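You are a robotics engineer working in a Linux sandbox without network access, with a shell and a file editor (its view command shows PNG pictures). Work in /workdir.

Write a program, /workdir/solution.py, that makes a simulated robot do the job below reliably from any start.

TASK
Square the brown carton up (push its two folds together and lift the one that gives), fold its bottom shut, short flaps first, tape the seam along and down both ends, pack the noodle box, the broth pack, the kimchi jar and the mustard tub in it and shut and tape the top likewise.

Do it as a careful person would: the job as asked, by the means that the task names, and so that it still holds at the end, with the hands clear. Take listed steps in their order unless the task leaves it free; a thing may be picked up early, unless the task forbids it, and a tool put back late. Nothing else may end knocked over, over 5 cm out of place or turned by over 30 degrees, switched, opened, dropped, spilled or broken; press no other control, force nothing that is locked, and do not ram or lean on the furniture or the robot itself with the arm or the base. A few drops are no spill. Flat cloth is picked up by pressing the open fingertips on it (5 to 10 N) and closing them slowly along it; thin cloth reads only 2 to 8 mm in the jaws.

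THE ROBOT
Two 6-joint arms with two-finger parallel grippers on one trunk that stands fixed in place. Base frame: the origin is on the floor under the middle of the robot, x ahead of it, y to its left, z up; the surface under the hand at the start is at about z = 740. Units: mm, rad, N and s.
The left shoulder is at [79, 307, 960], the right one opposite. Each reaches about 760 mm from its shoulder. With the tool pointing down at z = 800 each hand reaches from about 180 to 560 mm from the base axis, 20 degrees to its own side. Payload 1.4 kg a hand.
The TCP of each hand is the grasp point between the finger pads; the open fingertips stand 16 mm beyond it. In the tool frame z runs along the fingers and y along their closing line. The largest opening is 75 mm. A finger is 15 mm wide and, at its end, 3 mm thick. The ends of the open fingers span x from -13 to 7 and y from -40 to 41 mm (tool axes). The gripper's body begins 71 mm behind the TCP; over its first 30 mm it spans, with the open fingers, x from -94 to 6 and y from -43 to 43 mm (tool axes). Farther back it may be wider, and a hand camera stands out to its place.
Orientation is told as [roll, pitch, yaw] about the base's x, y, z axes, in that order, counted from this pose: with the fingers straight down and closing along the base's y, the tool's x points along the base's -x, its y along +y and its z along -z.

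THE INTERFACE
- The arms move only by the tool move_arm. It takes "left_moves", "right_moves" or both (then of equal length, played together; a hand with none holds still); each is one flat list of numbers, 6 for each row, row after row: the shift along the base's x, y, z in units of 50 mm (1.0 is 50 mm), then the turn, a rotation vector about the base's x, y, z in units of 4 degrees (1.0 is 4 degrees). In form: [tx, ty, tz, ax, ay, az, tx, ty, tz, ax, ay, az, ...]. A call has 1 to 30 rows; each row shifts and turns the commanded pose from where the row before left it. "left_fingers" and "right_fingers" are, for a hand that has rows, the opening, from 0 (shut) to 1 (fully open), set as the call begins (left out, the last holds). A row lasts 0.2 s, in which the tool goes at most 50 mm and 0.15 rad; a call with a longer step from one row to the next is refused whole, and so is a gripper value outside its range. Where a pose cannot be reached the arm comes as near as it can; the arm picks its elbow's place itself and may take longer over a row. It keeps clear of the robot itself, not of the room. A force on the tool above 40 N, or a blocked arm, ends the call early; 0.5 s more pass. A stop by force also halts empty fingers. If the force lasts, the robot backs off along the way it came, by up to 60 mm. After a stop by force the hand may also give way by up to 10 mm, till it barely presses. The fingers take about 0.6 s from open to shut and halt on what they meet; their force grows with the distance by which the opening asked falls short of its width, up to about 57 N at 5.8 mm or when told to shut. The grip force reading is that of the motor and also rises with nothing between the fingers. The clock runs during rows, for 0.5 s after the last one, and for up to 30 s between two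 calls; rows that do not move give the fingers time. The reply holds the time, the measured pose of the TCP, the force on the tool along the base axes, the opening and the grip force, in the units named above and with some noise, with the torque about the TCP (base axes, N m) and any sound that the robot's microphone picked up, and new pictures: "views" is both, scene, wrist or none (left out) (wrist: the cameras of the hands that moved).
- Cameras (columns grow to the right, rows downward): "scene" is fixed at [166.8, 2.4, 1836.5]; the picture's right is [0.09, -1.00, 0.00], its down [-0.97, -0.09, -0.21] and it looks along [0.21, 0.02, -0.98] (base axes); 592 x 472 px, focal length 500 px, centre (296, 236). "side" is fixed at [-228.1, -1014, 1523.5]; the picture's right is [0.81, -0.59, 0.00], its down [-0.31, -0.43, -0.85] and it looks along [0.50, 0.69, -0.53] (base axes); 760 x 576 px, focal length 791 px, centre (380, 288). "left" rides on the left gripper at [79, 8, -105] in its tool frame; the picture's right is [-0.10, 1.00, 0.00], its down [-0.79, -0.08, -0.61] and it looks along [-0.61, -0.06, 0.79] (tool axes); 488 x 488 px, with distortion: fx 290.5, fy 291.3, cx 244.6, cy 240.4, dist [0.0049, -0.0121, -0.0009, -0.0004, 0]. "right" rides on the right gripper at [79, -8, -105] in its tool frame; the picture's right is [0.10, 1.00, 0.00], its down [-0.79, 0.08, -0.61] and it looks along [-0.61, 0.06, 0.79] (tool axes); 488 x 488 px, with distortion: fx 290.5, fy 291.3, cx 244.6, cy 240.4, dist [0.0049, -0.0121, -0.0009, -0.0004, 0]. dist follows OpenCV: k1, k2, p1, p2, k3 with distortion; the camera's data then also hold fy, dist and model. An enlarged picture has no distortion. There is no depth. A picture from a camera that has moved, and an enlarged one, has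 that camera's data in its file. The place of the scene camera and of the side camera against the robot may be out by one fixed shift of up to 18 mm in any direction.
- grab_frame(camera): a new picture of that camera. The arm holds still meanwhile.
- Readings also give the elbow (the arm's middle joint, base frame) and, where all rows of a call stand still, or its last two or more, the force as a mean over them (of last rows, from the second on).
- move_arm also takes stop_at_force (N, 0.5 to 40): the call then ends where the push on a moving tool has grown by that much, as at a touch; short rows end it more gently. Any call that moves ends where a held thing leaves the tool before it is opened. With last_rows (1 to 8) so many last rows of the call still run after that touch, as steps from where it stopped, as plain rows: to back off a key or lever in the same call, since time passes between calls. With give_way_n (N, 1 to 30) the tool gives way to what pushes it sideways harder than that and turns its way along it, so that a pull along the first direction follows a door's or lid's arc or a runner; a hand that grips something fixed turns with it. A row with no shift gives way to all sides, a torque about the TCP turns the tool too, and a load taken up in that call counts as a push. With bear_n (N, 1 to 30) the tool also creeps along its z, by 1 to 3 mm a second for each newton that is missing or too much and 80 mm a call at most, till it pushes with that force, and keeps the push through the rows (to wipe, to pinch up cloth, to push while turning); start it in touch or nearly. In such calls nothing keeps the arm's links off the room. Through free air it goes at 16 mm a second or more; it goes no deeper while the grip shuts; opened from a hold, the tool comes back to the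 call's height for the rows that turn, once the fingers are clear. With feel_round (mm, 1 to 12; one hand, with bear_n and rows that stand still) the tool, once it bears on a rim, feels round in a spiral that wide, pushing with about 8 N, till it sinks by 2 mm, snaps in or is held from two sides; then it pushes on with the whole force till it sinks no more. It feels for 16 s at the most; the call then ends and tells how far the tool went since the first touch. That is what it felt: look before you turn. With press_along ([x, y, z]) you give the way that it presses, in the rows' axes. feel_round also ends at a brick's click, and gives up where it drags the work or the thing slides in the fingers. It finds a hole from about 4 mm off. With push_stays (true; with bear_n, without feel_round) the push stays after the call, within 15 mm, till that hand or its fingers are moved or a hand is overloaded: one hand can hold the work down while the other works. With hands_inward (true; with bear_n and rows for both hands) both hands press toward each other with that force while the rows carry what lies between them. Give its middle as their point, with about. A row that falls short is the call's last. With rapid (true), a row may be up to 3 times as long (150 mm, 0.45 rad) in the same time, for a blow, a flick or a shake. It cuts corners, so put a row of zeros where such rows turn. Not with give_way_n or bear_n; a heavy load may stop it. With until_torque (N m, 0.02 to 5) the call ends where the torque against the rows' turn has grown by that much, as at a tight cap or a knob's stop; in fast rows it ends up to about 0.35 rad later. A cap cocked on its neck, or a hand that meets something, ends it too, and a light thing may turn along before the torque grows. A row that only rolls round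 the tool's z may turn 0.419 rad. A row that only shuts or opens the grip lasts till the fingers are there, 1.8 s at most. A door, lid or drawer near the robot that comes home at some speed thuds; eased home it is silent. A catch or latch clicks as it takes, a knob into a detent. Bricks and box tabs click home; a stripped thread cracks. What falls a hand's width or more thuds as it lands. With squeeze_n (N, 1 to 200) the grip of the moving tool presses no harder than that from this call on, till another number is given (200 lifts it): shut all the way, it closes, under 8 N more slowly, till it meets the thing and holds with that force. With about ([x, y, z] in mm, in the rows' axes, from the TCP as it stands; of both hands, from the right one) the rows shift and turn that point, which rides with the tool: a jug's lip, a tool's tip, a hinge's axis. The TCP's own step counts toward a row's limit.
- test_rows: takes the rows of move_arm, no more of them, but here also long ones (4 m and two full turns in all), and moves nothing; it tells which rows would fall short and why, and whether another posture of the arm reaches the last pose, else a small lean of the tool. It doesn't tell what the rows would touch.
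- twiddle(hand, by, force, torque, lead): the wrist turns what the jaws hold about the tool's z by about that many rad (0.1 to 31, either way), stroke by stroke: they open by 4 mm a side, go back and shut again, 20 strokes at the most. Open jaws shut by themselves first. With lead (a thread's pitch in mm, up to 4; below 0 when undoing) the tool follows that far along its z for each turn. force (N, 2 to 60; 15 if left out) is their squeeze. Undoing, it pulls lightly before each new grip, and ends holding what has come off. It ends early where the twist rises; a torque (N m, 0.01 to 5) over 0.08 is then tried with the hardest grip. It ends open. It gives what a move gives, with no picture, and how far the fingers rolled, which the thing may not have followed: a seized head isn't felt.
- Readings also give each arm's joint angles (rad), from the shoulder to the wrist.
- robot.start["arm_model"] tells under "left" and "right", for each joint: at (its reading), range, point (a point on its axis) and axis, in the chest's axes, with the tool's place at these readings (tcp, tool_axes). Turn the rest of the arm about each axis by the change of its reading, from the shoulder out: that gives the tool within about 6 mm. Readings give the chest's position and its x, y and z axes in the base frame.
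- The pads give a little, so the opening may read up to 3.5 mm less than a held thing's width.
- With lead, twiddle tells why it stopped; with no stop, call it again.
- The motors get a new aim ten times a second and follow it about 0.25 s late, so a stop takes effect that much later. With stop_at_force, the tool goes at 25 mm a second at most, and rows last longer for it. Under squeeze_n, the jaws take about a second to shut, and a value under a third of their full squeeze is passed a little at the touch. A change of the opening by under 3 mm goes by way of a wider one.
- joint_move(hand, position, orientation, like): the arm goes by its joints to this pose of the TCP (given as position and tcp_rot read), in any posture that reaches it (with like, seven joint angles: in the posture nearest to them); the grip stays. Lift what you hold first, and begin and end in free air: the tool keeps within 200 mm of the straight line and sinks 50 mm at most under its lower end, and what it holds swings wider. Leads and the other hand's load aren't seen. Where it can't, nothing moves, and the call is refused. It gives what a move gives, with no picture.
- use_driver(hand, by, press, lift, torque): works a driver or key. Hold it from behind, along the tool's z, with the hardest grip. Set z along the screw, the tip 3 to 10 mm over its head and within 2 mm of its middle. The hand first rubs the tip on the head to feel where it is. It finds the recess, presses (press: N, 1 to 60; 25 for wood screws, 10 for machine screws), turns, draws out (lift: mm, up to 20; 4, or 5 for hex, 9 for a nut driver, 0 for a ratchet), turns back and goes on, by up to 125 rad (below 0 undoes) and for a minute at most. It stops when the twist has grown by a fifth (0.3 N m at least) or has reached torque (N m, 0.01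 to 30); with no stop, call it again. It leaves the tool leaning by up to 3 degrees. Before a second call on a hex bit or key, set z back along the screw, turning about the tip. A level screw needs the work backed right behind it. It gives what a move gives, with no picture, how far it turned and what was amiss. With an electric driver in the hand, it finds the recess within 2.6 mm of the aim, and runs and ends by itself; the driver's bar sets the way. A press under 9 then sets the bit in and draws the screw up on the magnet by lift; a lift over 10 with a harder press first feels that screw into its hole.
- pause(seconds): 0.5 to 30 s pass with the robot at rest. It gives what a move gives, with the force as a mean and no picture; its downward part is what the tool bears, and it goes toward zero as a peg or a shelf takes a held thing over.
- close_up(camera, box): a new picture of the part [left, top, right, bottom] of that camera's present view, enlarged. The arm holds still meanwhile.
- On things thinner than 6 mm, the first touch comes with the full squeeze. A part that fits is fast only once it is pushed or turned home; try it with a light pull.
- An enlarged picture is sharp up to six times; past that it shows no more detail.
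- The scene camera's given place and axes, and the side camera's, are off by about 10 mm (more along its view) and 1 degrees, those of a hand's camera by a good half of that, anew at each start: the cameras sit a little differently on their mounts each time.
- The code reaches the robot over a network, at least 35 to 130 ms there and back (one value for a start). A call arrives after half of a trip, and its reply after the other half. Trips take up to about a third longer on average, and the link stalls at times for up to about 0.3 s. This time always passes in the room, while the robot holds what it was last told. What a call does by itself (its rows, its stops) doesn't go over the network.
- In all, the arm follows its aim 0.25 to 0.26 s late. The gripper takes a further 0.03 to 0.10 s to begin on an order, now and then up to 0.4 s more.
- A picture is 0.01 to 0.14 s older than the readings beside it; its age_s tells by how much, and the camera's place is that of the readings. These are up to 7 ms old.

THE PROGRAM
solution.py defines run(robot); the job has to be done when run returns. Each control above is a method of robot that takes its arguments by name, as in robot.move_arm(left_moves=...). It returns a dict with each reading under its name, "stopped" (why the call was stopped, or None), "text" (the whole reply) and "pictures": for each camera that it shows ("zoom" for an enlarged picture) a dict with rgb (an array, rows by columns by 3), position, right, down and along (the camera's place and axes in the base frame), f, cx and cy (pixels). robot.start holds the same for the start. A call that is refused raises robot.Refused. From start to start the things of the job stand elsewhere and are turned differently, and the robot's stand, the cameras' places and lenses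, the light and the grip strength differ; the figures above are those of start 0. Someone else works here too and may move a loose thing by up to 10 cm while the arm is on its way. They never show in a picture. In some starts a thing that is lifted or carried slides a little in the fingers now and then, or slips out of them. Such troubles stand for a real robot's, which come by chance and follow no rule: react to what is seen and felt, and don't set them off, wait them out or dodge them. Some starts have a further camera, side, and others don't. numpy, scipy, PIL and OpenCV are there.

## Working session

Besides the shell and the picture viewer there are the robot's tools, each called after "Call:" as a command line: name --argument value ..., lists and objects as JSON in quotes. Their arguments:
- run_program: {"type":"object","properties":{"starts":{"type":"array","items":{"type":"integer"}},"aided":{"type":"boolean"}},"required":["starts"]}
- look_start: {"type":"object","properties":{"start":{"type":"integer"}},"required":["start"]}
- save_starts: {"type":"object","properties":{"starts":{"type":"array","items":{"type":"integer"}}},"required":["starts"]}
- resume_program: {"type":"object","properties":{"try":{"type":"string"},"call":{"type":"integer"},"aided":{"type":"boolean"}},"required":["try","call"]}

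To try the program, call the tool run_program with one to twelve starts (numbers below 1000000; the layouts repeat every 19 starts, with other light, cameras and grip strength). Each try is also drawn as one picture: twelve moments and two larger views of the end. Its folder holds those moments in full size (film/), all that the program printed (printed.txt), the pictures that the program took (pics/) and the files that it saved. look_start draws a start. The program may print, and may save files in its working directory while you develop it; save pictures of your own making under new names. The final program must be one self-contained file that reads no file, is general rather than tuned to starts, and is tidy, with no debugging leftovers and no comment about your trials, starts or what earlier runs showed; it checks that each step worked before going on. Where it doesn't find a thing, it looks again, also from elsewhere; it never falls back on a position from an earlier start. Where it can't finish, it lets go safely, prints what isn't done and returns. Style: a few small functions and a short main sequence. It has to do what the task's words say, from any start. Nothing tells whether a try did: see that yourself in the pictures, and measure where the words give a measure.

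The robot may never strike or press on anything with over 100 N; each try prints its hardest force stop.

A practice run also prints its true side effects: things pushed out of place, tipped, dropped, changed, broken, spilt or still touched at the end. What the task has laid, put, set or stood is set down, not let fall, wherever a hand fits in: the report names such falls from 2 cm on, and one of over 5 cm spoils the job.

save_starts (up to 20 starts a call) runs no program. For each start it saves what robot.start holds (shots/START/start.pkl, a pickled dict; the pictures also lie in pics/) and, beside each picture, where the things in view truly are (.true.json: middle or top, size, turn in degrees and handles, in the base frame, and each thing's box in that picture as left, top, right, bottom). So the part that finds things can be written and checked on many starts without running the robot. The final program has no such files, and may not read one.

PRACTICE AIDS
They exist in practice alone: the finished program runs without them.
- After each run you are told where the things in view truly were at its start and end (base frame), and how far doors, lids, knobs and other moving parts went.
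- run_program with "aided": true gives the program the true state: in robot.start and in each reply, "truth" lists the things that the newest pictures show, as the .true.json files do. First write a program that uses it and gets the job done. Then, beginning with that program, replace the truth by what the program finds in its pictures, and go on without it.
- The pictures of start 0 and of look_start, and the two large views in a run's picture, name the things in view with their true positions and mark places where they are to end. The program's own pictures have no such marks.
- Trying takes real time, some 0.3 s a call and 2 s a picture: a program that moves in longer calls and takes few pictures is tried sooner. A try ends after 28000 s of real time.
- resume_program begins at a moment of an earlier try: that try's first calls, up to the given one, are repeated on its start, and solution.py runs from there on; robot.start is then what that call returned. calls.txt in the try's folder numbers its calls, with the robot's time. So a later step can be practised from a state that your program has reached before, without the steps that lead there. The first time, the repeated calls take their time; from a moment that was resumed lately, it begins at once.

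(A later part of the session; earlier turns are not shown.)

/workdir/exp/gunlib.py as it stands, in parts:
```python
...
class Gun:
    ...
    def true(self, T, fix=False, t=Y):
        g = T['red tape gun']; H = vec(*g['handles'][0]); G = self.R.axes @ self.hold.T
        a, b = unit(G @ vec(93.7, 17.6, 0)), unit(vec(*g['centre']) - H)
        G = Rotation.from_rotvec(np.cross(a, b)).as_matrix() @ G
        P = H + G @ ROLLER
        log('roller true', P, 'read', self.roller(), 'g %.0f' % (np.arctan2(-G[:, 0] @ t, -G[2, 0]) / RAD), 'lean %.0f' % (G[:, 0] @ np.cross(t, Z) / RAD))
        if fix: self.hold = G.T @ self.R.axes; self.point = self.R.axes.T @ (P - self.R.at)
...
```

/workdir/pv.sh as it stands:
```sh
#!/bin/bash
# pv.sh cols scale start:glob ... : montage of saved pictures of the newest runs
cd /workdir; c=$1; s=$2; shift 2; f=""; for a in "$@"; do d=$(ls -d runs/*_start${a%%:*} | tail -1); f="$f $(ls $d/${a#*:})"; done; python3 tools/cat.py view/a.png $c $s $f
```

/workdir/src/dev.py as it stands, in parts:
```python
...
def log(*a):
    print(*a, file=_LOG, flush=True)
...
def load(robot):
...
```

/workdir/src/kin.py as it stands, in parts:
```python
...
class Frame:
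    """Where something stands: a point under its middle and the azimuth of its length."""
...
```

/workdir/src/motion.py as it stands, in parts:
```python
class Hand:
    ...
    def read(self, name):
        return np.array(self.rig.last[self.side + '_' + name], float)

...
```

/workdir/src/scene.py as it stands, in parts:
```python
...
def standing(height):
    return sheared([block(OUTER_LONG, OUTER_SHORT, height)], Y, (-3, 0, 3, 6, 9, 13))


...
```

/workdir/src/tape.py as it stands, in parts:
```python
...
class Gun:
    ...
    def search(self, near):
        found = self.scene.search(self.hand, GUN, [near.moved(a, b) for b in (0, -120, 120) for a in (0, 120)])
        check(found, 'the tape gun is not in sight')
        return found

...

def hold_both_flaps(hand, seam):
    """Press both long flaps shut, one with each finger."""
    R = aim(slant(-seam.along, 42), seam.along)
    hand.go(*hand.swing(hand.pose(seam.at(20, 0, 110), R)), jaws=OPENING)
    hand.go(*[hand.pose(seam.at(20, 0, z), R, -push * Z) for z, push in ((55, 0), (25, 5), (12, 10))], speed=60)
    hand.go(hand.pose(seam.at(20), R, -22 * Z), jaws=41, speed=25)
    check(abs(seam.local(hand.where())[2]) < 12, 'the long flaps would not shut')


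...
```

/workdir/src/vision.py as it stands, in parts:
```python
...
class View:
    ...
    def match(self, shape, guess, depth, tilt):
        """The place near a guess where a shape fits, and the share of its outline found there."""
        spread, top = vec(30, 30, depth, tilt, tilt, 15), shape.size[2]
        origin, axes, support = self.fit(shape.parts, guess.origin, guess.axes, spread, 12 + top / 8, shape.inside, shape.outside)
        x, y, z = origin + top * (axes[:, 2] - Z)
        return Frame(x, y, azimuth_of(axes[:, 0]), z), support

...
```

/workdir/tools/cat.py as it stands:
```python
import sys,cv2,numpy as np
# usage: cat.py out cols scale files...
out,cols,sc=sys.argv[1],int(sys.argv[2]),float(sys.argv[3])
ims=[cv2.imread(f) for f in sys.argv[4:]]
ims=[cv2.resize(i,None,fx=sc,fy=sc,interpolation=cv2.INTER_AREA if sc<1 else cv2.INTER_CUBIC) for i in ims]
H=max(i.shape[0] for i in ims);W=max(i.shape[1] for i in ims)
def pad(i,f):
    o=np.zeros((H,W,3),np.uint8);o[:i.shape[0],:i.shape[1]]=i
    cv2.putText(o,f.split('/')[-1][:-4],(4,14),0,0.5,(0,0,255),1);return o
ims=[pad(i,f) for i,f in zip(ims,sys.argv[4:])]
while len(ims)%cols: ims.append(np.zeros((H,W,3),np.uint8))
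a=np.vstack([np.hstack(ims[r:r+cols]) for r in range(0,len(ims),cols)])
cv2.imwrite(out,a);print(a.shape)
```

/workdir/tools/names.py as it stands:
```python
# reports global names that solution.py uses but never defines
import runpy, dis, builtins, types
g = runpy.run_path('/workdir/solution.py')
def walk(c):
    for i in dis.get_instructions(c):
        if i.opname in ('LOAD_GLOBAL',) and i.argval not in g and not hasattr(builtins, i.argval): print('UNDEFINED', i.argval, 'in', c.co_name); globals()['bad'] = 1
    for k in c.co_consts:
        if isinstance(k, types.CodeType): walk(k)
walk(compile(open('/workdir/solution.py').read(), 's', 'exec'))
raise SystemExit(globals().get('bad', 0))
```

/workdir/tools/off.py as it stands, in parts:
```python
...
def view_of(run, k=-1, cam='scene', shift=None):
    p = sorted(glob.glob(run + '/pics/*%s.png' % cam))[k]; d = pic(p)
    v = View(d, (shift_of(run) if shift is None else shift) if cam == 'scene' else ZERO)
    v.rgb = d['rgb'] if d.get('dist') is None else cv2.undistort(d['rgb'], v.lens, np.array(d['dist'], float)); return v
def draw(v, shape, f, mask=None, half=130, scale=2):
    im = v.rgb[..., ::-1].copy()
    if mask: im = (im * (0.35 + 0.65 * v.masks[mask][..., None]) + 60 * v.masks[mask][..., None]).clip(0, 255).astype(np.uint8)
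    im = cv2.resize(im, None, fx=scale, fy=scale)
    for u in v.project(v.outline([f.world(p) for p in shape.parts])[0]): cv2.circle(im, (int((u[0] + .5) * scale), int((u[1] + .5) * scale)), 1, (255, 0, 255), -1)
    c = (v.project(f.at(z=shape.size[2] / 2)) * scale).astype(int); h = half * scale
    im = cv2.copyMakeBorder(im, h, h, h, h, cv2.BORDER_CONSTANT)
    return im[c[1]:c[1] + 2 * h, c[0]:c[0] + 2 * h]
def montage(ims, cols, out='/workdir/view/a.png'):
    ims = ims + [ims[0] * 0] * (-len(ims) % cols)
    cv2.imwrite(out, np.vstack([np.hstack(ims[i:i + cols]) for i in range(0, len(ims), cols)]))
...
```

```bash
cd /workdir && for s in 28 31 22; do echo "-- $s"; grep ROLLER runs/069_start$s/moves.txt | sed 's/ r tip\[[^]]*\]//; s/ w22//; s/BOX.*//; s/ROLLER//; s/heard: //; s/  */ /g' | awk 'NR>=9 && NR<=53' | cut -d'#' -f2 | awk '{printf "%-52s%s", $0, (NR%3==0?"\n":"")}'; echo; done
```

```text
-- 28
143 go F[ 1 0 -4] [-60 123 -25]                     144 go F[ 0 -1 -4] [-65 40 39]                      145 bear F[ 0 -0 -1] [-45 55 8]                     
146 bear F[0 0 3] [-65 43 4]                        147 gauge F[-0 -1 -3] [-67 39 5]                    148 go F[ 2 -1 -3] [-155 -2 -51]                    
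149 bear F[ 2 -1 -4] [-115 -3 -52]                  150 bear F[ 4 -3 -3] [-115 -1 -52]                  151 roll F[ 7 -6 -4] [-109 -0 -52]                  
152 roll F[ 7 -5 -4] [-108 1 -51]                   153 roll F[ 7 -6 -6] [-107 3 -42]                   154 roll F[ 6 -6 -5] [-106 1 -30] rip               
155 roll F[ 4 -5 -6] [-106 -0 -17]                  156 roll F[ 5 -4 -7] [-106 -0 -8] rip               157 gauge F[ 1 -1 -4] [-111 -0 -8]                  
158 go F[ 2 -1 -2] [-97 -3 15]                      159 roll F[-0 0 1] [-96 1 13] rip                   160 roll F[-1 0 4] [-98 -1 12]                      
161 roll F[ 1 -1 2] [-94 -1 13]                     162 roll F[ 1 -1 2] [-77 1 12] rip                  164 roll F[ 2 -1 3] [-60 -0 12] rip                 
165 roll F[ 1 -1 2] [-45 -2 12] rip                 166 roll F[ 1 -1 2] [-26 -0 13]                     167 roll F[ 2 -1 4] [-13 1 12] rip                  
168 roll F[1 2 3] [ 0 2 12] rip                     169 roll F[ 1 -1 3] [13 0 11]                       170 roll F[1 1 2] [27 -1 11] rip                    
171 roll F[ 2 -1 2] [42 -2 12] rip                  172 roll F[ 1 -0 4] [55 -1 14] rip                  174 roll F[ 2 -0 2] [66 1 14]                       
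175 roll F[ 1 -1 2] [77 2 15] rip                   176 roll F[-0 -0 5] [89 1 16] rip                   177 roll F[ 1 -1 2] [99 0 16]                       
178 gauge F[ 0 0 -6] [107 -1 12]                    179 go F[-1 1 -4] [142 -2 -17]                      180 bear F[ 0 2 -4] [117 5 -12]                     
181 bear F[-1 1 -4] [113 3 -15]                     182 bear F[-3 2 -3] [112 0 -16]                     183 roll F[-2 1 -6] [109 2 -13]                     
184 roll F[-7 4 -3] [100 4 -9] rip                  185 roll F[-6 4 -2] [ 98 -4 -21]                    186 roll F[-6 5 -3] [ 98 -4 -31]                    
187 roll F[-6 4 -3] [ 98 -3 -40]                    188 roll F[-5 4 -4] [ 98 -1 -49]                    189 go F[ 0 -0 -5] [101 -4 -30]                     

-- 31
144 go F[ 1 0 -3] [-63 125 -20]                     145 go F[ 2 -0 -3] [-66 41 39]                      146 bear F[-1 -0 4] [-60 45 22]                     
147 gauge F[ 1 -1 1] [-59 42 23]                    148 go F[-0 -0 -2] [-155 -1 -52]                    149 bear F[ 4 -1 -4] [-128 -2 -51] rip              
150 roll F[ 4 -3 -5] [-121 -2 -51]                  151 roll F[ 7 -5 -4] [-121 -0 -47]                  152 roll F[ 6 -4 -6] [-121 1 -39]                   
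153 roll F[ 4 -4 -6] [-120 2 -29] rip               154 roll F[ 4 -5 -5] [-120 1 -18] rip               155 roll F[ 4 -4 -6] [-120 1 -10]                   
156 gauge F[-0 -1 -6] [-125 1 -9]                   157 go F[ 2 -0 -2] [-97 -1 14] rip                  158 roll F[ 0 -1 5] [-96 2 12]                      
159 roll F[-2 0 4] [-97 -1 11]                      160 roll F[ 2 -0 3] [-93 -2 12]                     161 roll F[ 2 -1 3] [-79 -1 12] rip                 
163 roll F[ 1 -1 3] [-58 -1 13] rip                 164 roll F[ 2 -0 5] [-43 0 13]                      165 roll F[ 2 -1 4] [-30 0 13] rip                  
166 roll F[ 1 -0 4] [-14 1 13] rip                  167 roll F[ 1 -0 4] [ 2 0 13]                       168 roll F[ 1 -0 4] [16 0 14] rip                   
169 roll F[ 2 -0 3] [28 1 14] rip                   170 roll F[ 1 -0 2] [42 1 13] rip                   171 roll F[ 1 -1 4] [56 0 13]                       
173 roll F[2 0 3] [67 2 13] rip                     174 roll F[ 0 -0 2] [78 2 12] rip                   175 roll F[ 1 -1 1] [89 1 12]                       
176 roll F[ 0 -1 2] [100 0 12] rip                  177 gauge F[ 0 -0 -1] [99 -0 14]                    178 go F[ 0 1 -3] [144 2 -18]                       
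179 bear F[-2 1 -4] [124 1 -15]                     180 roll F[-2 1 -5] [122 2 -12]                     181 roll F[-5 3 -5] [112 8 -10] rip                 
182 roll F[-7 4 -2] [112 -3 -23]                    183 roll F[-7 3 -3] [112 -3 -31]                    184 roll F[-7 4 -3] [111 -1 -40]                    
185 roll F[-5 2 -2] [112 -0 -49]                    186 go F[-0 -0 -4] [136 2 -52]                      187 go F[-0 -1 -6] [135 0 69]                       
190 tape F[-0 2 -5] [-58 189 100] snap              192 _traced_play F[-2 2 -5] [-332 152 1]            192 put_down F[-2 2 -5] [-332 152 1]                

-- 22
149 bear F[-3 -4 -2] [-67 101 -18]                  150 go F[-1 2 -5] [-67 116 -21]                     151 go F[ 1 -1 -3] [-67 42 38]                      
152 bear F[-1 -1 5] [-64 42 26]                     153 gauge F[ 0 1 -3] [-64 39 28]                    154 go F[ 1 -2 -3] [-157 1 -50]                     
155 bear F[ 2 -2 -3] [-130 -0 -50]                  156 roll F[ 7 -5 -3] [-122 -2 -49] rip              157 roll F[ 8 -5 -3] [-122 -1 -48]                  
158 roll F[ 6 -4 -5] [-121 -1 -39] rip              159 roll F[ 6 -5 -5] [-121 1 -29]                   160 roll F[ 5 -4 -6] [-121 2 -19] rip               
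161 roll F[ 4 -4 -5] [-121 2 -10]                   162 gauge F[ 2 -2 -5] [-127 1 -8]                   163 go F[ 1 -0 -1] [-100 -3 14] rip                 
164 roll F[ 0 -0 3] [-97 0 12]                      165 roll F[ 0 -2 6] [-98 -1 11]                     166 roll F[ 0 -1 4] [-94 -1 12]                     
167 roll F[ 1 -1 3] [-78 1 12] rip                  169 roll F[ 1 -1 3] [-58 -0 13] rip                 170 roll F[ 2 -1 2] [-42 0 13]                      
171 roll F[ 2 -1 3] [-30 -1 13] rip                 172 roll F[-0 -0 4] [-14 -0 13] rip                 173 roll F[ 2 -1 3] [ 2 0 14]                       
174 roll F[ 2 -1 4] [13 -1 14] rip                  175 roll F[ 0 -1 4] [29 1 14] rip                   176 roll F[ 0 -0 3] [44 1 14]                       
177 roll F[ 0 -0 3] [54 1 13] rip                   179 roll F[ 1 -1 2] [64 2 13]                       180 roll F[ 1 -1 3] [78 2 12] rip                   
181 roll F[ 2 -2 2] [89 1 11] rip                   182 roll F[ 1 -1 1] [101 1 11]                      183 gauge F[ 0 -0 -1] [101 -2 13]                   
184 go F[-0 -1 -4] [143 0 -16]                      185 bear F[-1 1 -5] [131 -3 -19]                    186 roll F[-2 2 -4] [130 1 -15]                     
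187 roll F[-5 5 -4] [127 2 -13] rip                 188 roll F[-7 4 -3] [127 -2 -21] rip                189 roll F[-7 6 -3] [128 -2 -31]                    
190 roll F[-6 4 -3] [128 -3 -39] rip                191 roll F[-8 4 -1] [128 -2 -48]                    192 roll F[-4 3 -4] [129 -3 -49]                    
193 roll F[-4 4 -4] [131 -4 -46] snap               194 go F[ 1 -1 -4] [155 -4 -48]                     195 go F[ 0 -0 -6] [153 -6 68]                      
```

```bash
cd /workdir && python3 - <<'E'
import json,glob
for n in (0,3):
    d=json.load(open(glob.glob('shots/%d/pics/*scene.true.json'%n)[0] if glob.glob('shots/%d/pics/*scene.true.json'%n) else glob.glob('shots/%d/*scene*.true.json'%n)[0]))
    L=d if isinstance(d,list) else d.get('things',d)
    for t in L:
        if 'gun' in t['name']: print(t)
for f in glob.glob('runs/061_start*/data.pkl')[:1]: print(f)
E
grep SAVED runs/069_start28/log.txt runs/069_start31/log.txt runs/069_start21/log.txt | cut -c1-80 | awk '{print $1,$2,$NF}' | tr '\n' ';'; grep -E "^ *(38[3-9]|39[0-5])#" runs/069_start28/moves.txt | grep -o "#[0-9]* [a-z]*\|BOX.*" | paste -s | cut -c1-600; grep -E "#(17[3-9]|18[0-7]) " runs/069_start31/moves.txt | grep -o "#[0-9]* [a-z]*\|BOX.*" | paste -s | cut -c1-600;  grep -E "line_up|gauge" runs/069_start{28,31,22,21,26,29}/log.txt | cut -c10-140
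```

```text
runs/061_start17/data.pkl
runs/069_start28/log.txt: 24#12 1;runs/069_start28/log.txt:179#74 ======== 2;runs/069_start28/log.txt:206#86 ======== 3;runs/069_start28/log.txt:236#93 ======== 4;runs/069_start28/log.txt:259#101 ======== 5;runs/069_start31/log.txt: 28#14 1;runs/069_start31/log.txt:184#76 ======== 2;runs/069_start31/log.txt:211#87 ======== 3;runs/069_start31/log.txt:240#94 ======== 4;runs/069_start31/log.txt:264#102 ======== 5;runs/069_start31/log.txt:595#291 ======== 6;runs/069_start31/log.txt:682#324 ======== 7;runs/069_start31/log.txt:709#336 ======== 8;runs/069_start21/log.txt: 27#14 1;runs/069_start21/log.txt:215#90 ======== 2;runs/069_start21/log.txt:242#102 ======== 3;runs/069_start21/log.txt:272#109 ======== 4;runs/069_start21/log.txt:295#117 ======== 5;runs/069_start21/log.txt:466#219 ======== 6;runs/069_start21/log.txt:511#236 ======== 7;runs/069_start21/log.txt:537#248 ======== 8;runs/069_start21/log.txt:613#279 ======== 9;runs/069_start21/log.txt:652#296 ======== 10;runs/069_start21/log.txt:728#329 ======== 11;runs/069_start21/log.txt:812#362 ======== 12;#177 roll	#178 gauge	BOX[ 402 -168  871  144] rW=88 lW=88 lB=97 rB=95	#179 go	#180 bear	#181 bear	#182 bear	#183 roll	BOX[ 402 -168  872  145] rW=88 lW=88 lB=97 rB=95	#184 roll	BOX[ 406 -175  872  149] rW=88 lW=88 lB=97 rB=95 bT=3	#185 roll	BOX[ 406 -176  872  150] rW=88 lW=88 lB=97 rB=95 bT=3	#186 roll	#187 roll	BOX[ 407 -176  871  150] rW=88 lW=88 lB=97 rB=95 bT=3	#188 roll	#189 go
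#173 roll	#174 roll	#175 roll	#176 roll	#177 gauge	#178 go	#179 bear	BOX[ 428 -152  871  148] rW=88 lW=88 lB=98 rB=95 bT=-3	#180 roll	BOX[ 429 -152  871  148] rW=88 lW=88 lB=98 rB=95 bT=-3	#181 roll	BOX[ 434 -160  872  153] rW=88 lW=88 lB=98 rB=95	#182 roll	#183 roll	#184 roll	#185 roll	BOX[ 434 -160  871  153] rW=88 lW=88 lB=98 rB=95	#186 go	#187 go
start28/log.txt:344#147 gauge [-0 -0 -1] [ 0  0 14] -> None F(395,-171,927|147) roller[-8 -3 -3] at[-67  39  14]
start28/log.txt:344#147 line_up  -> None F(395,-171,927|147) roller[-8 -3 -3] at[-67  39  14]
start28/log.txt:356#157 gauge [1 0 0] [-124   -0   -0] -> None F(395,-171,927|147) roller[ -6 -15  -2] at[-123   -0   -8]
start28/log.txt:384#178 gauge [-0 -0 -1] [ 0  0 14] -> None F(395,-171,927|147) roller[ -7 -16  -2] at[107  -1  14]
start31/log.txt:352#147 gauge [-0 -0 -1] [ 0  0 14] -> None F(425,-149,927|148) roller[9 3 3] at[-59  42  14]
start31/log.txt:352#147 line_up  -> None F(425,-149,927|148) roller[9 3 3] at[-59  42  14]
start31/log.txt:363#156 gauge [1 0 0] [-124   -0   -0] -> None F(425,-149,927|148) roller[9 5 3] at[-124    1   -9]
start31/log.txt:391#177 gauge [-0 -0 -1] [ 0  0 14] -> None F(425,-149,927|148) roller[9 5 3] at[99 -0 14]
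start31/log.txt:508#235 gauge [-0 -0 -1] [ 0  0 14] -> None F(423,-156,927|146) roller[7 2 3] at[-57  47  14]
start31/log.txt:508#235 line_up  -> None F(423,-156,927|146) roller[7 2 3] at[-57  47  14]
start31/log.txt:519#244 gauge [1 0 0] [-124   -0   -0] -> None F(423,-156,927|146) roller[6 6 2] at[-124    1   -7]
start31/log.txt:548#265 gauge [-0 -0 -1] [ 0  0 14] -> None F(423,-156,927|146) roller[5 5 2] at[103  -1  14]
start22/log.txt:345#153 gauge [-0 -0 -1] [ 0  0 14] -> None F(407,-168,927|145) roller[13  4  5] at[-64  39  13]
start22/log.txt:345#153 line_up  -> None F(407,-168,927|145) roller[13  4  5] at[-64  39  13]
start22/log.txt:355#162 gauge [1 0 0] [-124   -0   -0] -> None F(407,-168,927|145) roller[12  8  5] at[-124    1   -8]
start22/log.txt:382#183 gauge [-0 -0 -1] [ 0  0 14] -> None F(407,-168,927|145) roller[12  7  4] at[101  -2  13]
start22/log.txt:968#432 gauge [-0 -0 -1] [ 0  0 14] -> None F(407,-163,856|140) roller[10  3  4] at[-58  44  13]
start22/log.txt:968#432 line_up  -> None F(407,-163,856|140) roller[10  3  4] at[-58  44  13]
start22/log.txt:978#441 gauge [1 0 0] [-124   -0   -0] -> None F(407,-163,856|140) roller[ 9 10  4] at[-123    2   -7]
start22/log.txt:1006#462 gauge [-0 -0 -1] [ 0  0 14] -> None F(407,-163,856|140) roller[6 7 3] at[102  -1  13]
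start21/log.txt:381#162 gauge [-0 -0 -1] [ 0  0 14] -> None F(397,-176,927|149) roller[-2 -1 -1] at[-67  40  13]
start21/log.txt:381#162 line_up  -> None F(397,-176,927|149) roller[-2 -1 -1] at[-67  40  13]
start21/log.txt:393#172 gauge [1 0 0] [-124   -0   -0] -> None F(397,-176,927|149) roller[ -0 -12  -0] at[-124   -2   -6]
start21/log.txt:420#193 gauge [-0 -0 -1] [ 0  0 14] -> None F(397,-176,927|149) roller[  0 -11   0] at[100  -1  13]
start26/log.txt:338#146 gauge [-0 -0 -1] [ 0  0 14] -> None F(396,-166,927|144) roller[8 3 3] at[-58  46  14]
start26/log.txt:338#146 line_up  -> None F(396,-166,927|144) roller[8 3 3] at[-58  46  14]
start26/log.txt:348#155 gauge [1 0 0] [-124   -0   -0] -> None F(396,-166,927|144) roller[8 3 3] at[-124    1   -9]
start26/log.txt:375#176 gauge [-0 -0 -1] [ 0  0 14] -> None F(396,-166,927|144) roller[8 3 3] at[99 -0 14]
start29/log.txt:418#179 gauge [-0 -0 -1] [ 0  0 14] -> None F(390,-180,927|144) roller[7 2 3] at[-57  46  14]
start29/log.txt:418#179 line_up  -> None F(390,-180,927|144) roller[7 2 3] at[-57  46  14]
start29/log.txt:429#189 gauge [1 0 0] [-124   -0   -0] -> None F(390,-180,927|144) roller[ 7 -2  3] at[-123    0   -7]
start29/log.txt:456#210 gauge [-0 -0 -1] [ 0  0 14] -> None F(390,-180,927|144) roller[ 7 -3  3] at[100  -1  14]
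```

```bash
cd /workdir && for f in runs/069_start*/moves.txt runs/068_start*/moves.txt; do grep -E "tape l .*F\[ *-?[0-9]+ +-?[0-9]+ +(1[0-9]|[23][0-9])\]|hold_both_flaps l .*F\[ *-?[0-9]+ +-?[0-9]+ +(1[4-9]|[23][0-9])\]" $f | sed "s/^/${f:5:11} /; s/w4[0-9].*BOX/BOX/; s/ rW.*//; s/hold_both_flaps/h1/" | cut -c1-110; done | paste - - | column -t -s$'\t' | cut -c1-200
```

```text
bash: column: command not found
```

```bash
cd /workdir && grep -E "#(35[2-9]|36[0-6]) " runs/069_start21/moves.txt | cut -c1-190; ./pv.sh 3 0.5 21:s4[0-9]_box.jpg 21:*fail.jpg >/dev/null; ls runs/069_start21/*.jpg | tail -8;  grep -A40 "SAVED step 8" runs/069_start31/log.txt | cut -c1-170 | head -40
```

```text
793#352 _traced_play r tip[ 381 -159  919] F[-0 -1  0] w45  BOX[ 404 -171  797   90] rW=88 lW=88
793#352 pack r tip[ 381 -159  919] F[-0 -1  0] w45  
795#353 pack r tip[ 362 -163  858] F[-1  0  0] w45  
797#354 grip r tip[ 361 -162  844] F[0 0 0] w45  
800#355 grip r tip[ 361 -163  829] F[ 0  0 -0] w45  BOX[ 480 -167  797   90] lW=88
802#356 grip r tip[ 360 -163  823] F[-1 -1  4] w45  BOX[ 404 -171  797   90] rW=88 lW=88
804#357 grip r tip[ 360 -163  823] F[-1 -0  5] w45  
806#358 grip r tip[ 360 -163  821] F[-2 -1  0] w55  
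808#359 pack r tip[ 360 -162  961] F[-2 -1 -1] w55  
811#360 look r tip[ 181 -535 1006] F[-1  0  0] w55  BOX[ 480 -167  797   90] rW=88
818#363 fold_short_flaps l tip[394  13 949] F[-1  0  0] w49 | r tip[ 408 -333  946] F[-2  1  0] w49  BOX[ 404 -171  797   90] rW=88 lW=88
824#364 fold_short_flaps l tip[ 400 -109  852] F[-0  1  4] w49 | r tip[ 403 -230  809] F[-0  2  1] w49 stopped in row 21 (left hand): the force on the tool passed its limit at 42 N (the read
825#365 grip l tip[ 404 -109  853] F[ 2 -1  5] w61  BOX[ 402 -168  797   91] rW=88 lW=88 lT=92 rT=136
827#366 shift l tip[394 -78 883] F[ 1 -1  0] w61  BOX[ 402 -168  797   91] rW=88 lW=88 lT=51 rT=136
runs/069_start21/s45_box.jpg
runs/069_start21/s46_mus.jpg
runs/069_start21/s47_mus.jpg
runs/069_start21/s48_box.jpg
runs/069_start21/s49_box.jpg
runs/069_start21/s50_box.jpg
runs/069_start21/s51_box.jpg
runs/069_start21/s52_fail.jpg
709#336 ======== SAVED step 8
709#336 plan_move noodle box -> ((0.00,[ 0  0 15],R),F(404,12,740|-172)) 
709#336 plan_move noodle box -> ((0.00,[ 0  0 15],R),F(404,12,740|-172)) 
723#338   wrist noodle b F(574,192,748|-82) true ([567.0, 193.0, 757.0], -82.0, 0)
725#340   wrist noodle b F(574,194,750|-82) true ([567.0, 193.0, 757.0], -82.0, 0)
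730#342 pick_up l noodle box (0.00,[ 0  0 15],R) 875 -> 749.99 w48.4 mount[  3   1 -10]
742#346 let_go l 40 -> None [405  12 763]
749#350 find_carton  -> F(391,-184,740|65) h190 misfit 3.3 rW=88 rB=91 bB=90
749#350 plan_move noodle box -> ((5.00,[ 0  0 15],R),F(416,12,740|-173)) 
749#350 plan_move noodle box -> ((5.00,[ 0  0 15],R),F(416,12,740|-173)) 
759#352   wrist noodle b F(409,10,745|-173) true ([407.0, 23.0, 757.0], -174.0, 0)
760#354   wrist noodle b F(408,10,747|-173) true ([407.0, 23.0, 757.0], -174.0, 0)
766#356 pick_up l noodle box (5.00,[ 0  0 15],R) 875 -> 747.26 w49.6 mount[  1   2 -10]
774#360 let_go l 40 -> None [416  13 761]
781#364 find_carton  -> F(391,-184,740|65) h190 misfit 3.3 rW=88 rB=91 bB=90
781#364 pack noodle box FAILED Failed the right hand cannot grip the noodle box
781#364 back_off  -> None 
781#365 find_carton  -> F(391,-184,740|64) h190 misfit 3.3 rW=88 rB=91 bB=90
781#365 plan_move noodle box -> ((0.00,[ 0  0 15],R),F(440,12,740|-188)) 
781#365 plan_move noodle box -> ((0.00,[ 0  0 15],R),F(440,12,740|-188)) 
790#367   wrist noodle b F(420,10,748|-173) true ([418.0, 21.0, 757.0], -173.0, 0)
792#369   wrist noodle b F(417,9,746|-173) true ([418.0, 21.0, 757.0], -173.0, 0)
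797#371 pick_up l noodle box (0.00,[ 0  0 15],R) 875 -> 746.43 w48.4 mount[ 2  2 -8]
807#375 let_go l 40 -> None [428  20 763]
814#379 find_carton  -> F(391,-184,740|65) h190 misfit 3.3 rW=88 rB=91 bB=90
821#381   wrist noodle b F(442,30,743|-188) true ([439.0, 27.0, 757.0], 170.0, 0)
822#383   wrist noodle b F(441,32,741|-188) true ([439.0, 27.0, 757.0], 170.0, 0)
828#385 pick_up r noodle box (0.00,[ 0  0 15],R) 965.50 -> 740.69 w48.1 mount[-4 -5 -4]
836#387 pack noodle box FAILED Failed stopped in row 5 (right hand): the force on the tool passed its limit at 53 N (the readings are from after the stop); the commanded 
854#393 let_go r 40 -> None [445  35 745]
863#397 back_off  -> None 
863#398 find_carton  -> F(391,-184,740|65) h190 misfit 3.3 rW=88 rB=91 bB=90
863#398 plan_move noodle box -> ((0.00,[ 0  0 15],R),F(440,12,740|-190)) 
863#398 plan_move noodle box -> ((0.00,[ 0  0 15],R),F(440,12,740|-190)) 
870#400   wrist noodle b F(446,17,745|-189) true ([441.0, 28.0, 757.0], 171.0, 0)
872#402   wrist noodle b F(444,16,746|-189) true ([441.0, 28.0, 757.0], 171.0, 0)
878#404 pick_up l noodle box (0.00,[ 0  0 15],R) 875 -> 746.15 w48.4 mount[ 0  2 -8]
886#408 let_go l 40 -> None [439  14 760]
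893#412 find_carton  -> F(391,-184,740|65) h190 misfit 3.3 rW=88 rB=91 bB=90
899#414   wrist noodle b F(440,30,743|-188) true ([438.0, 25.0, 757.0], 170.0, 0)
```

```bash
cd /workdir && cat > /tmp/p1.py <<'E'
exec(open('/workdir/tools/off.py').read())
ims=[]
for run in ('runs/069_start21','runs/069_start22','runs/068_start19'):
    L=open(run+'/log.txt').read().split('\n')
    rows=[]
    for i,l in enumerate(L):
        if re.search(r' pack \w+ \w+ -> ',l):
            # the next or previous find_carton
            c=[x for x in (L[i-1],*L[i+1:i+4]) if 'find_carton' in x]
            if c: rows.append(c[0])
    calls={int(re.match(r'\D*(\d+)',l)[1]):l for l in open(run+'/calls.txt') if re.match(r'\D*(\d+)',l)}
    pics=sorted(glob.glob(run+'/pics/*scene.png'))
    grabs=[n for n,l in calls.items() if 'grab' in l and 'scene' in l]
    print(run,len(pics),len(grabs),os.path.basename(pics[3]),grabs[:4], list(calls.values())[5][:100])
    for l in rows[:4]:
        n=int(re.search(r'#(\d+)',l)[1]); f=Frame(*[float(v) for v in re.search(r'-> F\((-?\d+),(-?\d+),\d+\|(-?\d+)',l).groups()])
        k=min(range(len(grabs)),key=lambda j:abs(grabs[j]-n))+len(pics)-len(grabs)
        v=view_of(run,k); ims.append(draw(v,standing(190.5)[2],f,half=80,scale=2))
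montage(ims,4)
E
python3 /tmp/p1.py
```

```text
runs/069_start21 28 0 012_scene.png [] 6 12.1 s grab_frame
Traceback (most recent call last):
  File "/tmp/p1.py", line 17, in <module>
    k=min(range(len(grabs)),key=lambda j:abs(grabs[j]-n))+len(pics)-len(grabs)
      ~~~^^^^^^^^^^^^^^^^^^^^^^^^^^^^^^^^^^^^^^^^^^^^^^^^
ValueError: min() iterable argument is empty
```

```bash
cd /workdir; wc -l src/*.py; cat build.sh; cat src/main.py
```

```text
  243 src/carton.py
  195 src/dev.py
  206 src/goods.py
  183 src/kin.py
   90 src/main.py
  196 src/motion.py
  181 src/scene.py
  241 src/tape.py
  151 src/vision.py
 1686 total
#!/bin/bash
# build.sh [final | extra files...] : concatenates src files into solution.py
cd /workdir; S="src/kin.py src/motion.py src/vision.py src/scene.py src/goods.py src/carton.py src/tape.py src/main.py"
if [ "$1" = final ]; then cat $S > solution.py; else cat $S src/dev.py "$@" > solution.py; fi
mkdir -p /tmp/chk; cd /tmp/chk; python3 -c "import runpy; assert runpy.run_path('/workdir/solution.py')['run']" && python3 /workdir/tools/names.py && echo built


# ---------------------------------------------------------------- the job

TRIES = 3


def back_off(scene):
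    """After a mishap: set down what is still held, and take the hands up and away."""
    for hand in scene.rig.hands:
        if hand.holds and hand.width > 15:
            put_back(hand) if hand.holds in GROCERIES else scene.gun.put_down()
        hand.holds, hand.weight = None, 0
        if not hand.parked:
            hand.grip(max(hand.width + 12, 30))
            hand.leave(-45 * hand.axes[:, 2], speed=100)
            hand.go(*hand.rise(TABLE + scene.shape.size[2] + 60))
    scene.rig.park()


def attempt(scene, step, *args):
    """Do a step; after a mishap, back off and give False."""
    try:
        step(scene, *args)
        return True
    except (Failed, scene.rig.robot.Refused) as mishap:
        print('Mishap:', mishap)
        back_off(scene)
        return False


def persist(scene, step, *args):
    """Do a step that checks itself; if it fails, look again and repeat it."""
    for _ in range(TRIES):
        if attempt(scene, step, *args):
            return
        if scene.station:
            scene.find_carton()
    raise Failed('it failed %d times' % TRIES)


def change(scene, after, step, *args):
    """Do a step till the carton is seen in the state that it should leave it in."""
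    before = scene.state
    for _ in range(TRIES):
        scene.find_carton(*((after, before) if attempt(scene, step, *args) else (before, after)))
        if scene.state is after:
            return
    raise Failed('the carton stayed as it was')


def survey(scene):
    """Place the scene camera, and find the carton, the groceries, the table's limits and the tape gun."""
    scene.place_camera()
    scene.look()
    flat = scene.view.find(FLAT, scene.carton, 300)
    check(flat, 'the flat carton is not in sight')
    scene.carton = Frame(*flat.origin[:2], flat.azimuth)
    scene.find_limits()
    scene.find_decoys()
    scene.mark_bare(FLAT, scene.carton)
    scene.find_groceries()
    scene.gun = Gun(scene)
    choose_station(scene)


JOB = [('find the things', persist, survey),
       ('square the carton up', change, lying(UPTURNED), square_up),
       ('stand it bottom up', change, standing(UPTURNED + FLAP), stand_up, UPTURNED),
       ('fold the short bottom flaps', persist, fold_short_flaps, UPTURNED),
       ('fold the long bottom flaps', persist, fold_long_flaps, UPTURNED),
       ('tape the bottom', persist, tape, UPTURNED, 6),
       ('lay the carton on its side', change, lying(UPRIGHT), lay_down),
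       ('stand it on its bottom', change, standing(UPRIGHT + FLAP), stand_up, UPRIGHT),
       *[('pack the ' + name, persist, pack, name) for name in PACKING],
       ('fold the short top flaps', persist, fold_short_flaps, UPRIGHT),
       ('fold the long top flaps', persist, fold_long_flaps, UPRIGHT),
       ('tape the top', persist, tape, UPRIGHT, 9),
       ('put the tape gun back', persist, put_gun_back)]


def run(robot):
    scene = Scene(Rig(robot))
    for k, (_, driver, *step) in enumerate(JOB):
        try:
            driver(scene, *step)
        except (Failed, robot.Refused) as mishap:
            print('Stopped, as %s. Not done: %s.' % (mishap, ', '.join(words for words, *_ in JOB[k:])))
            attempt(scene, back_off)
            return
```

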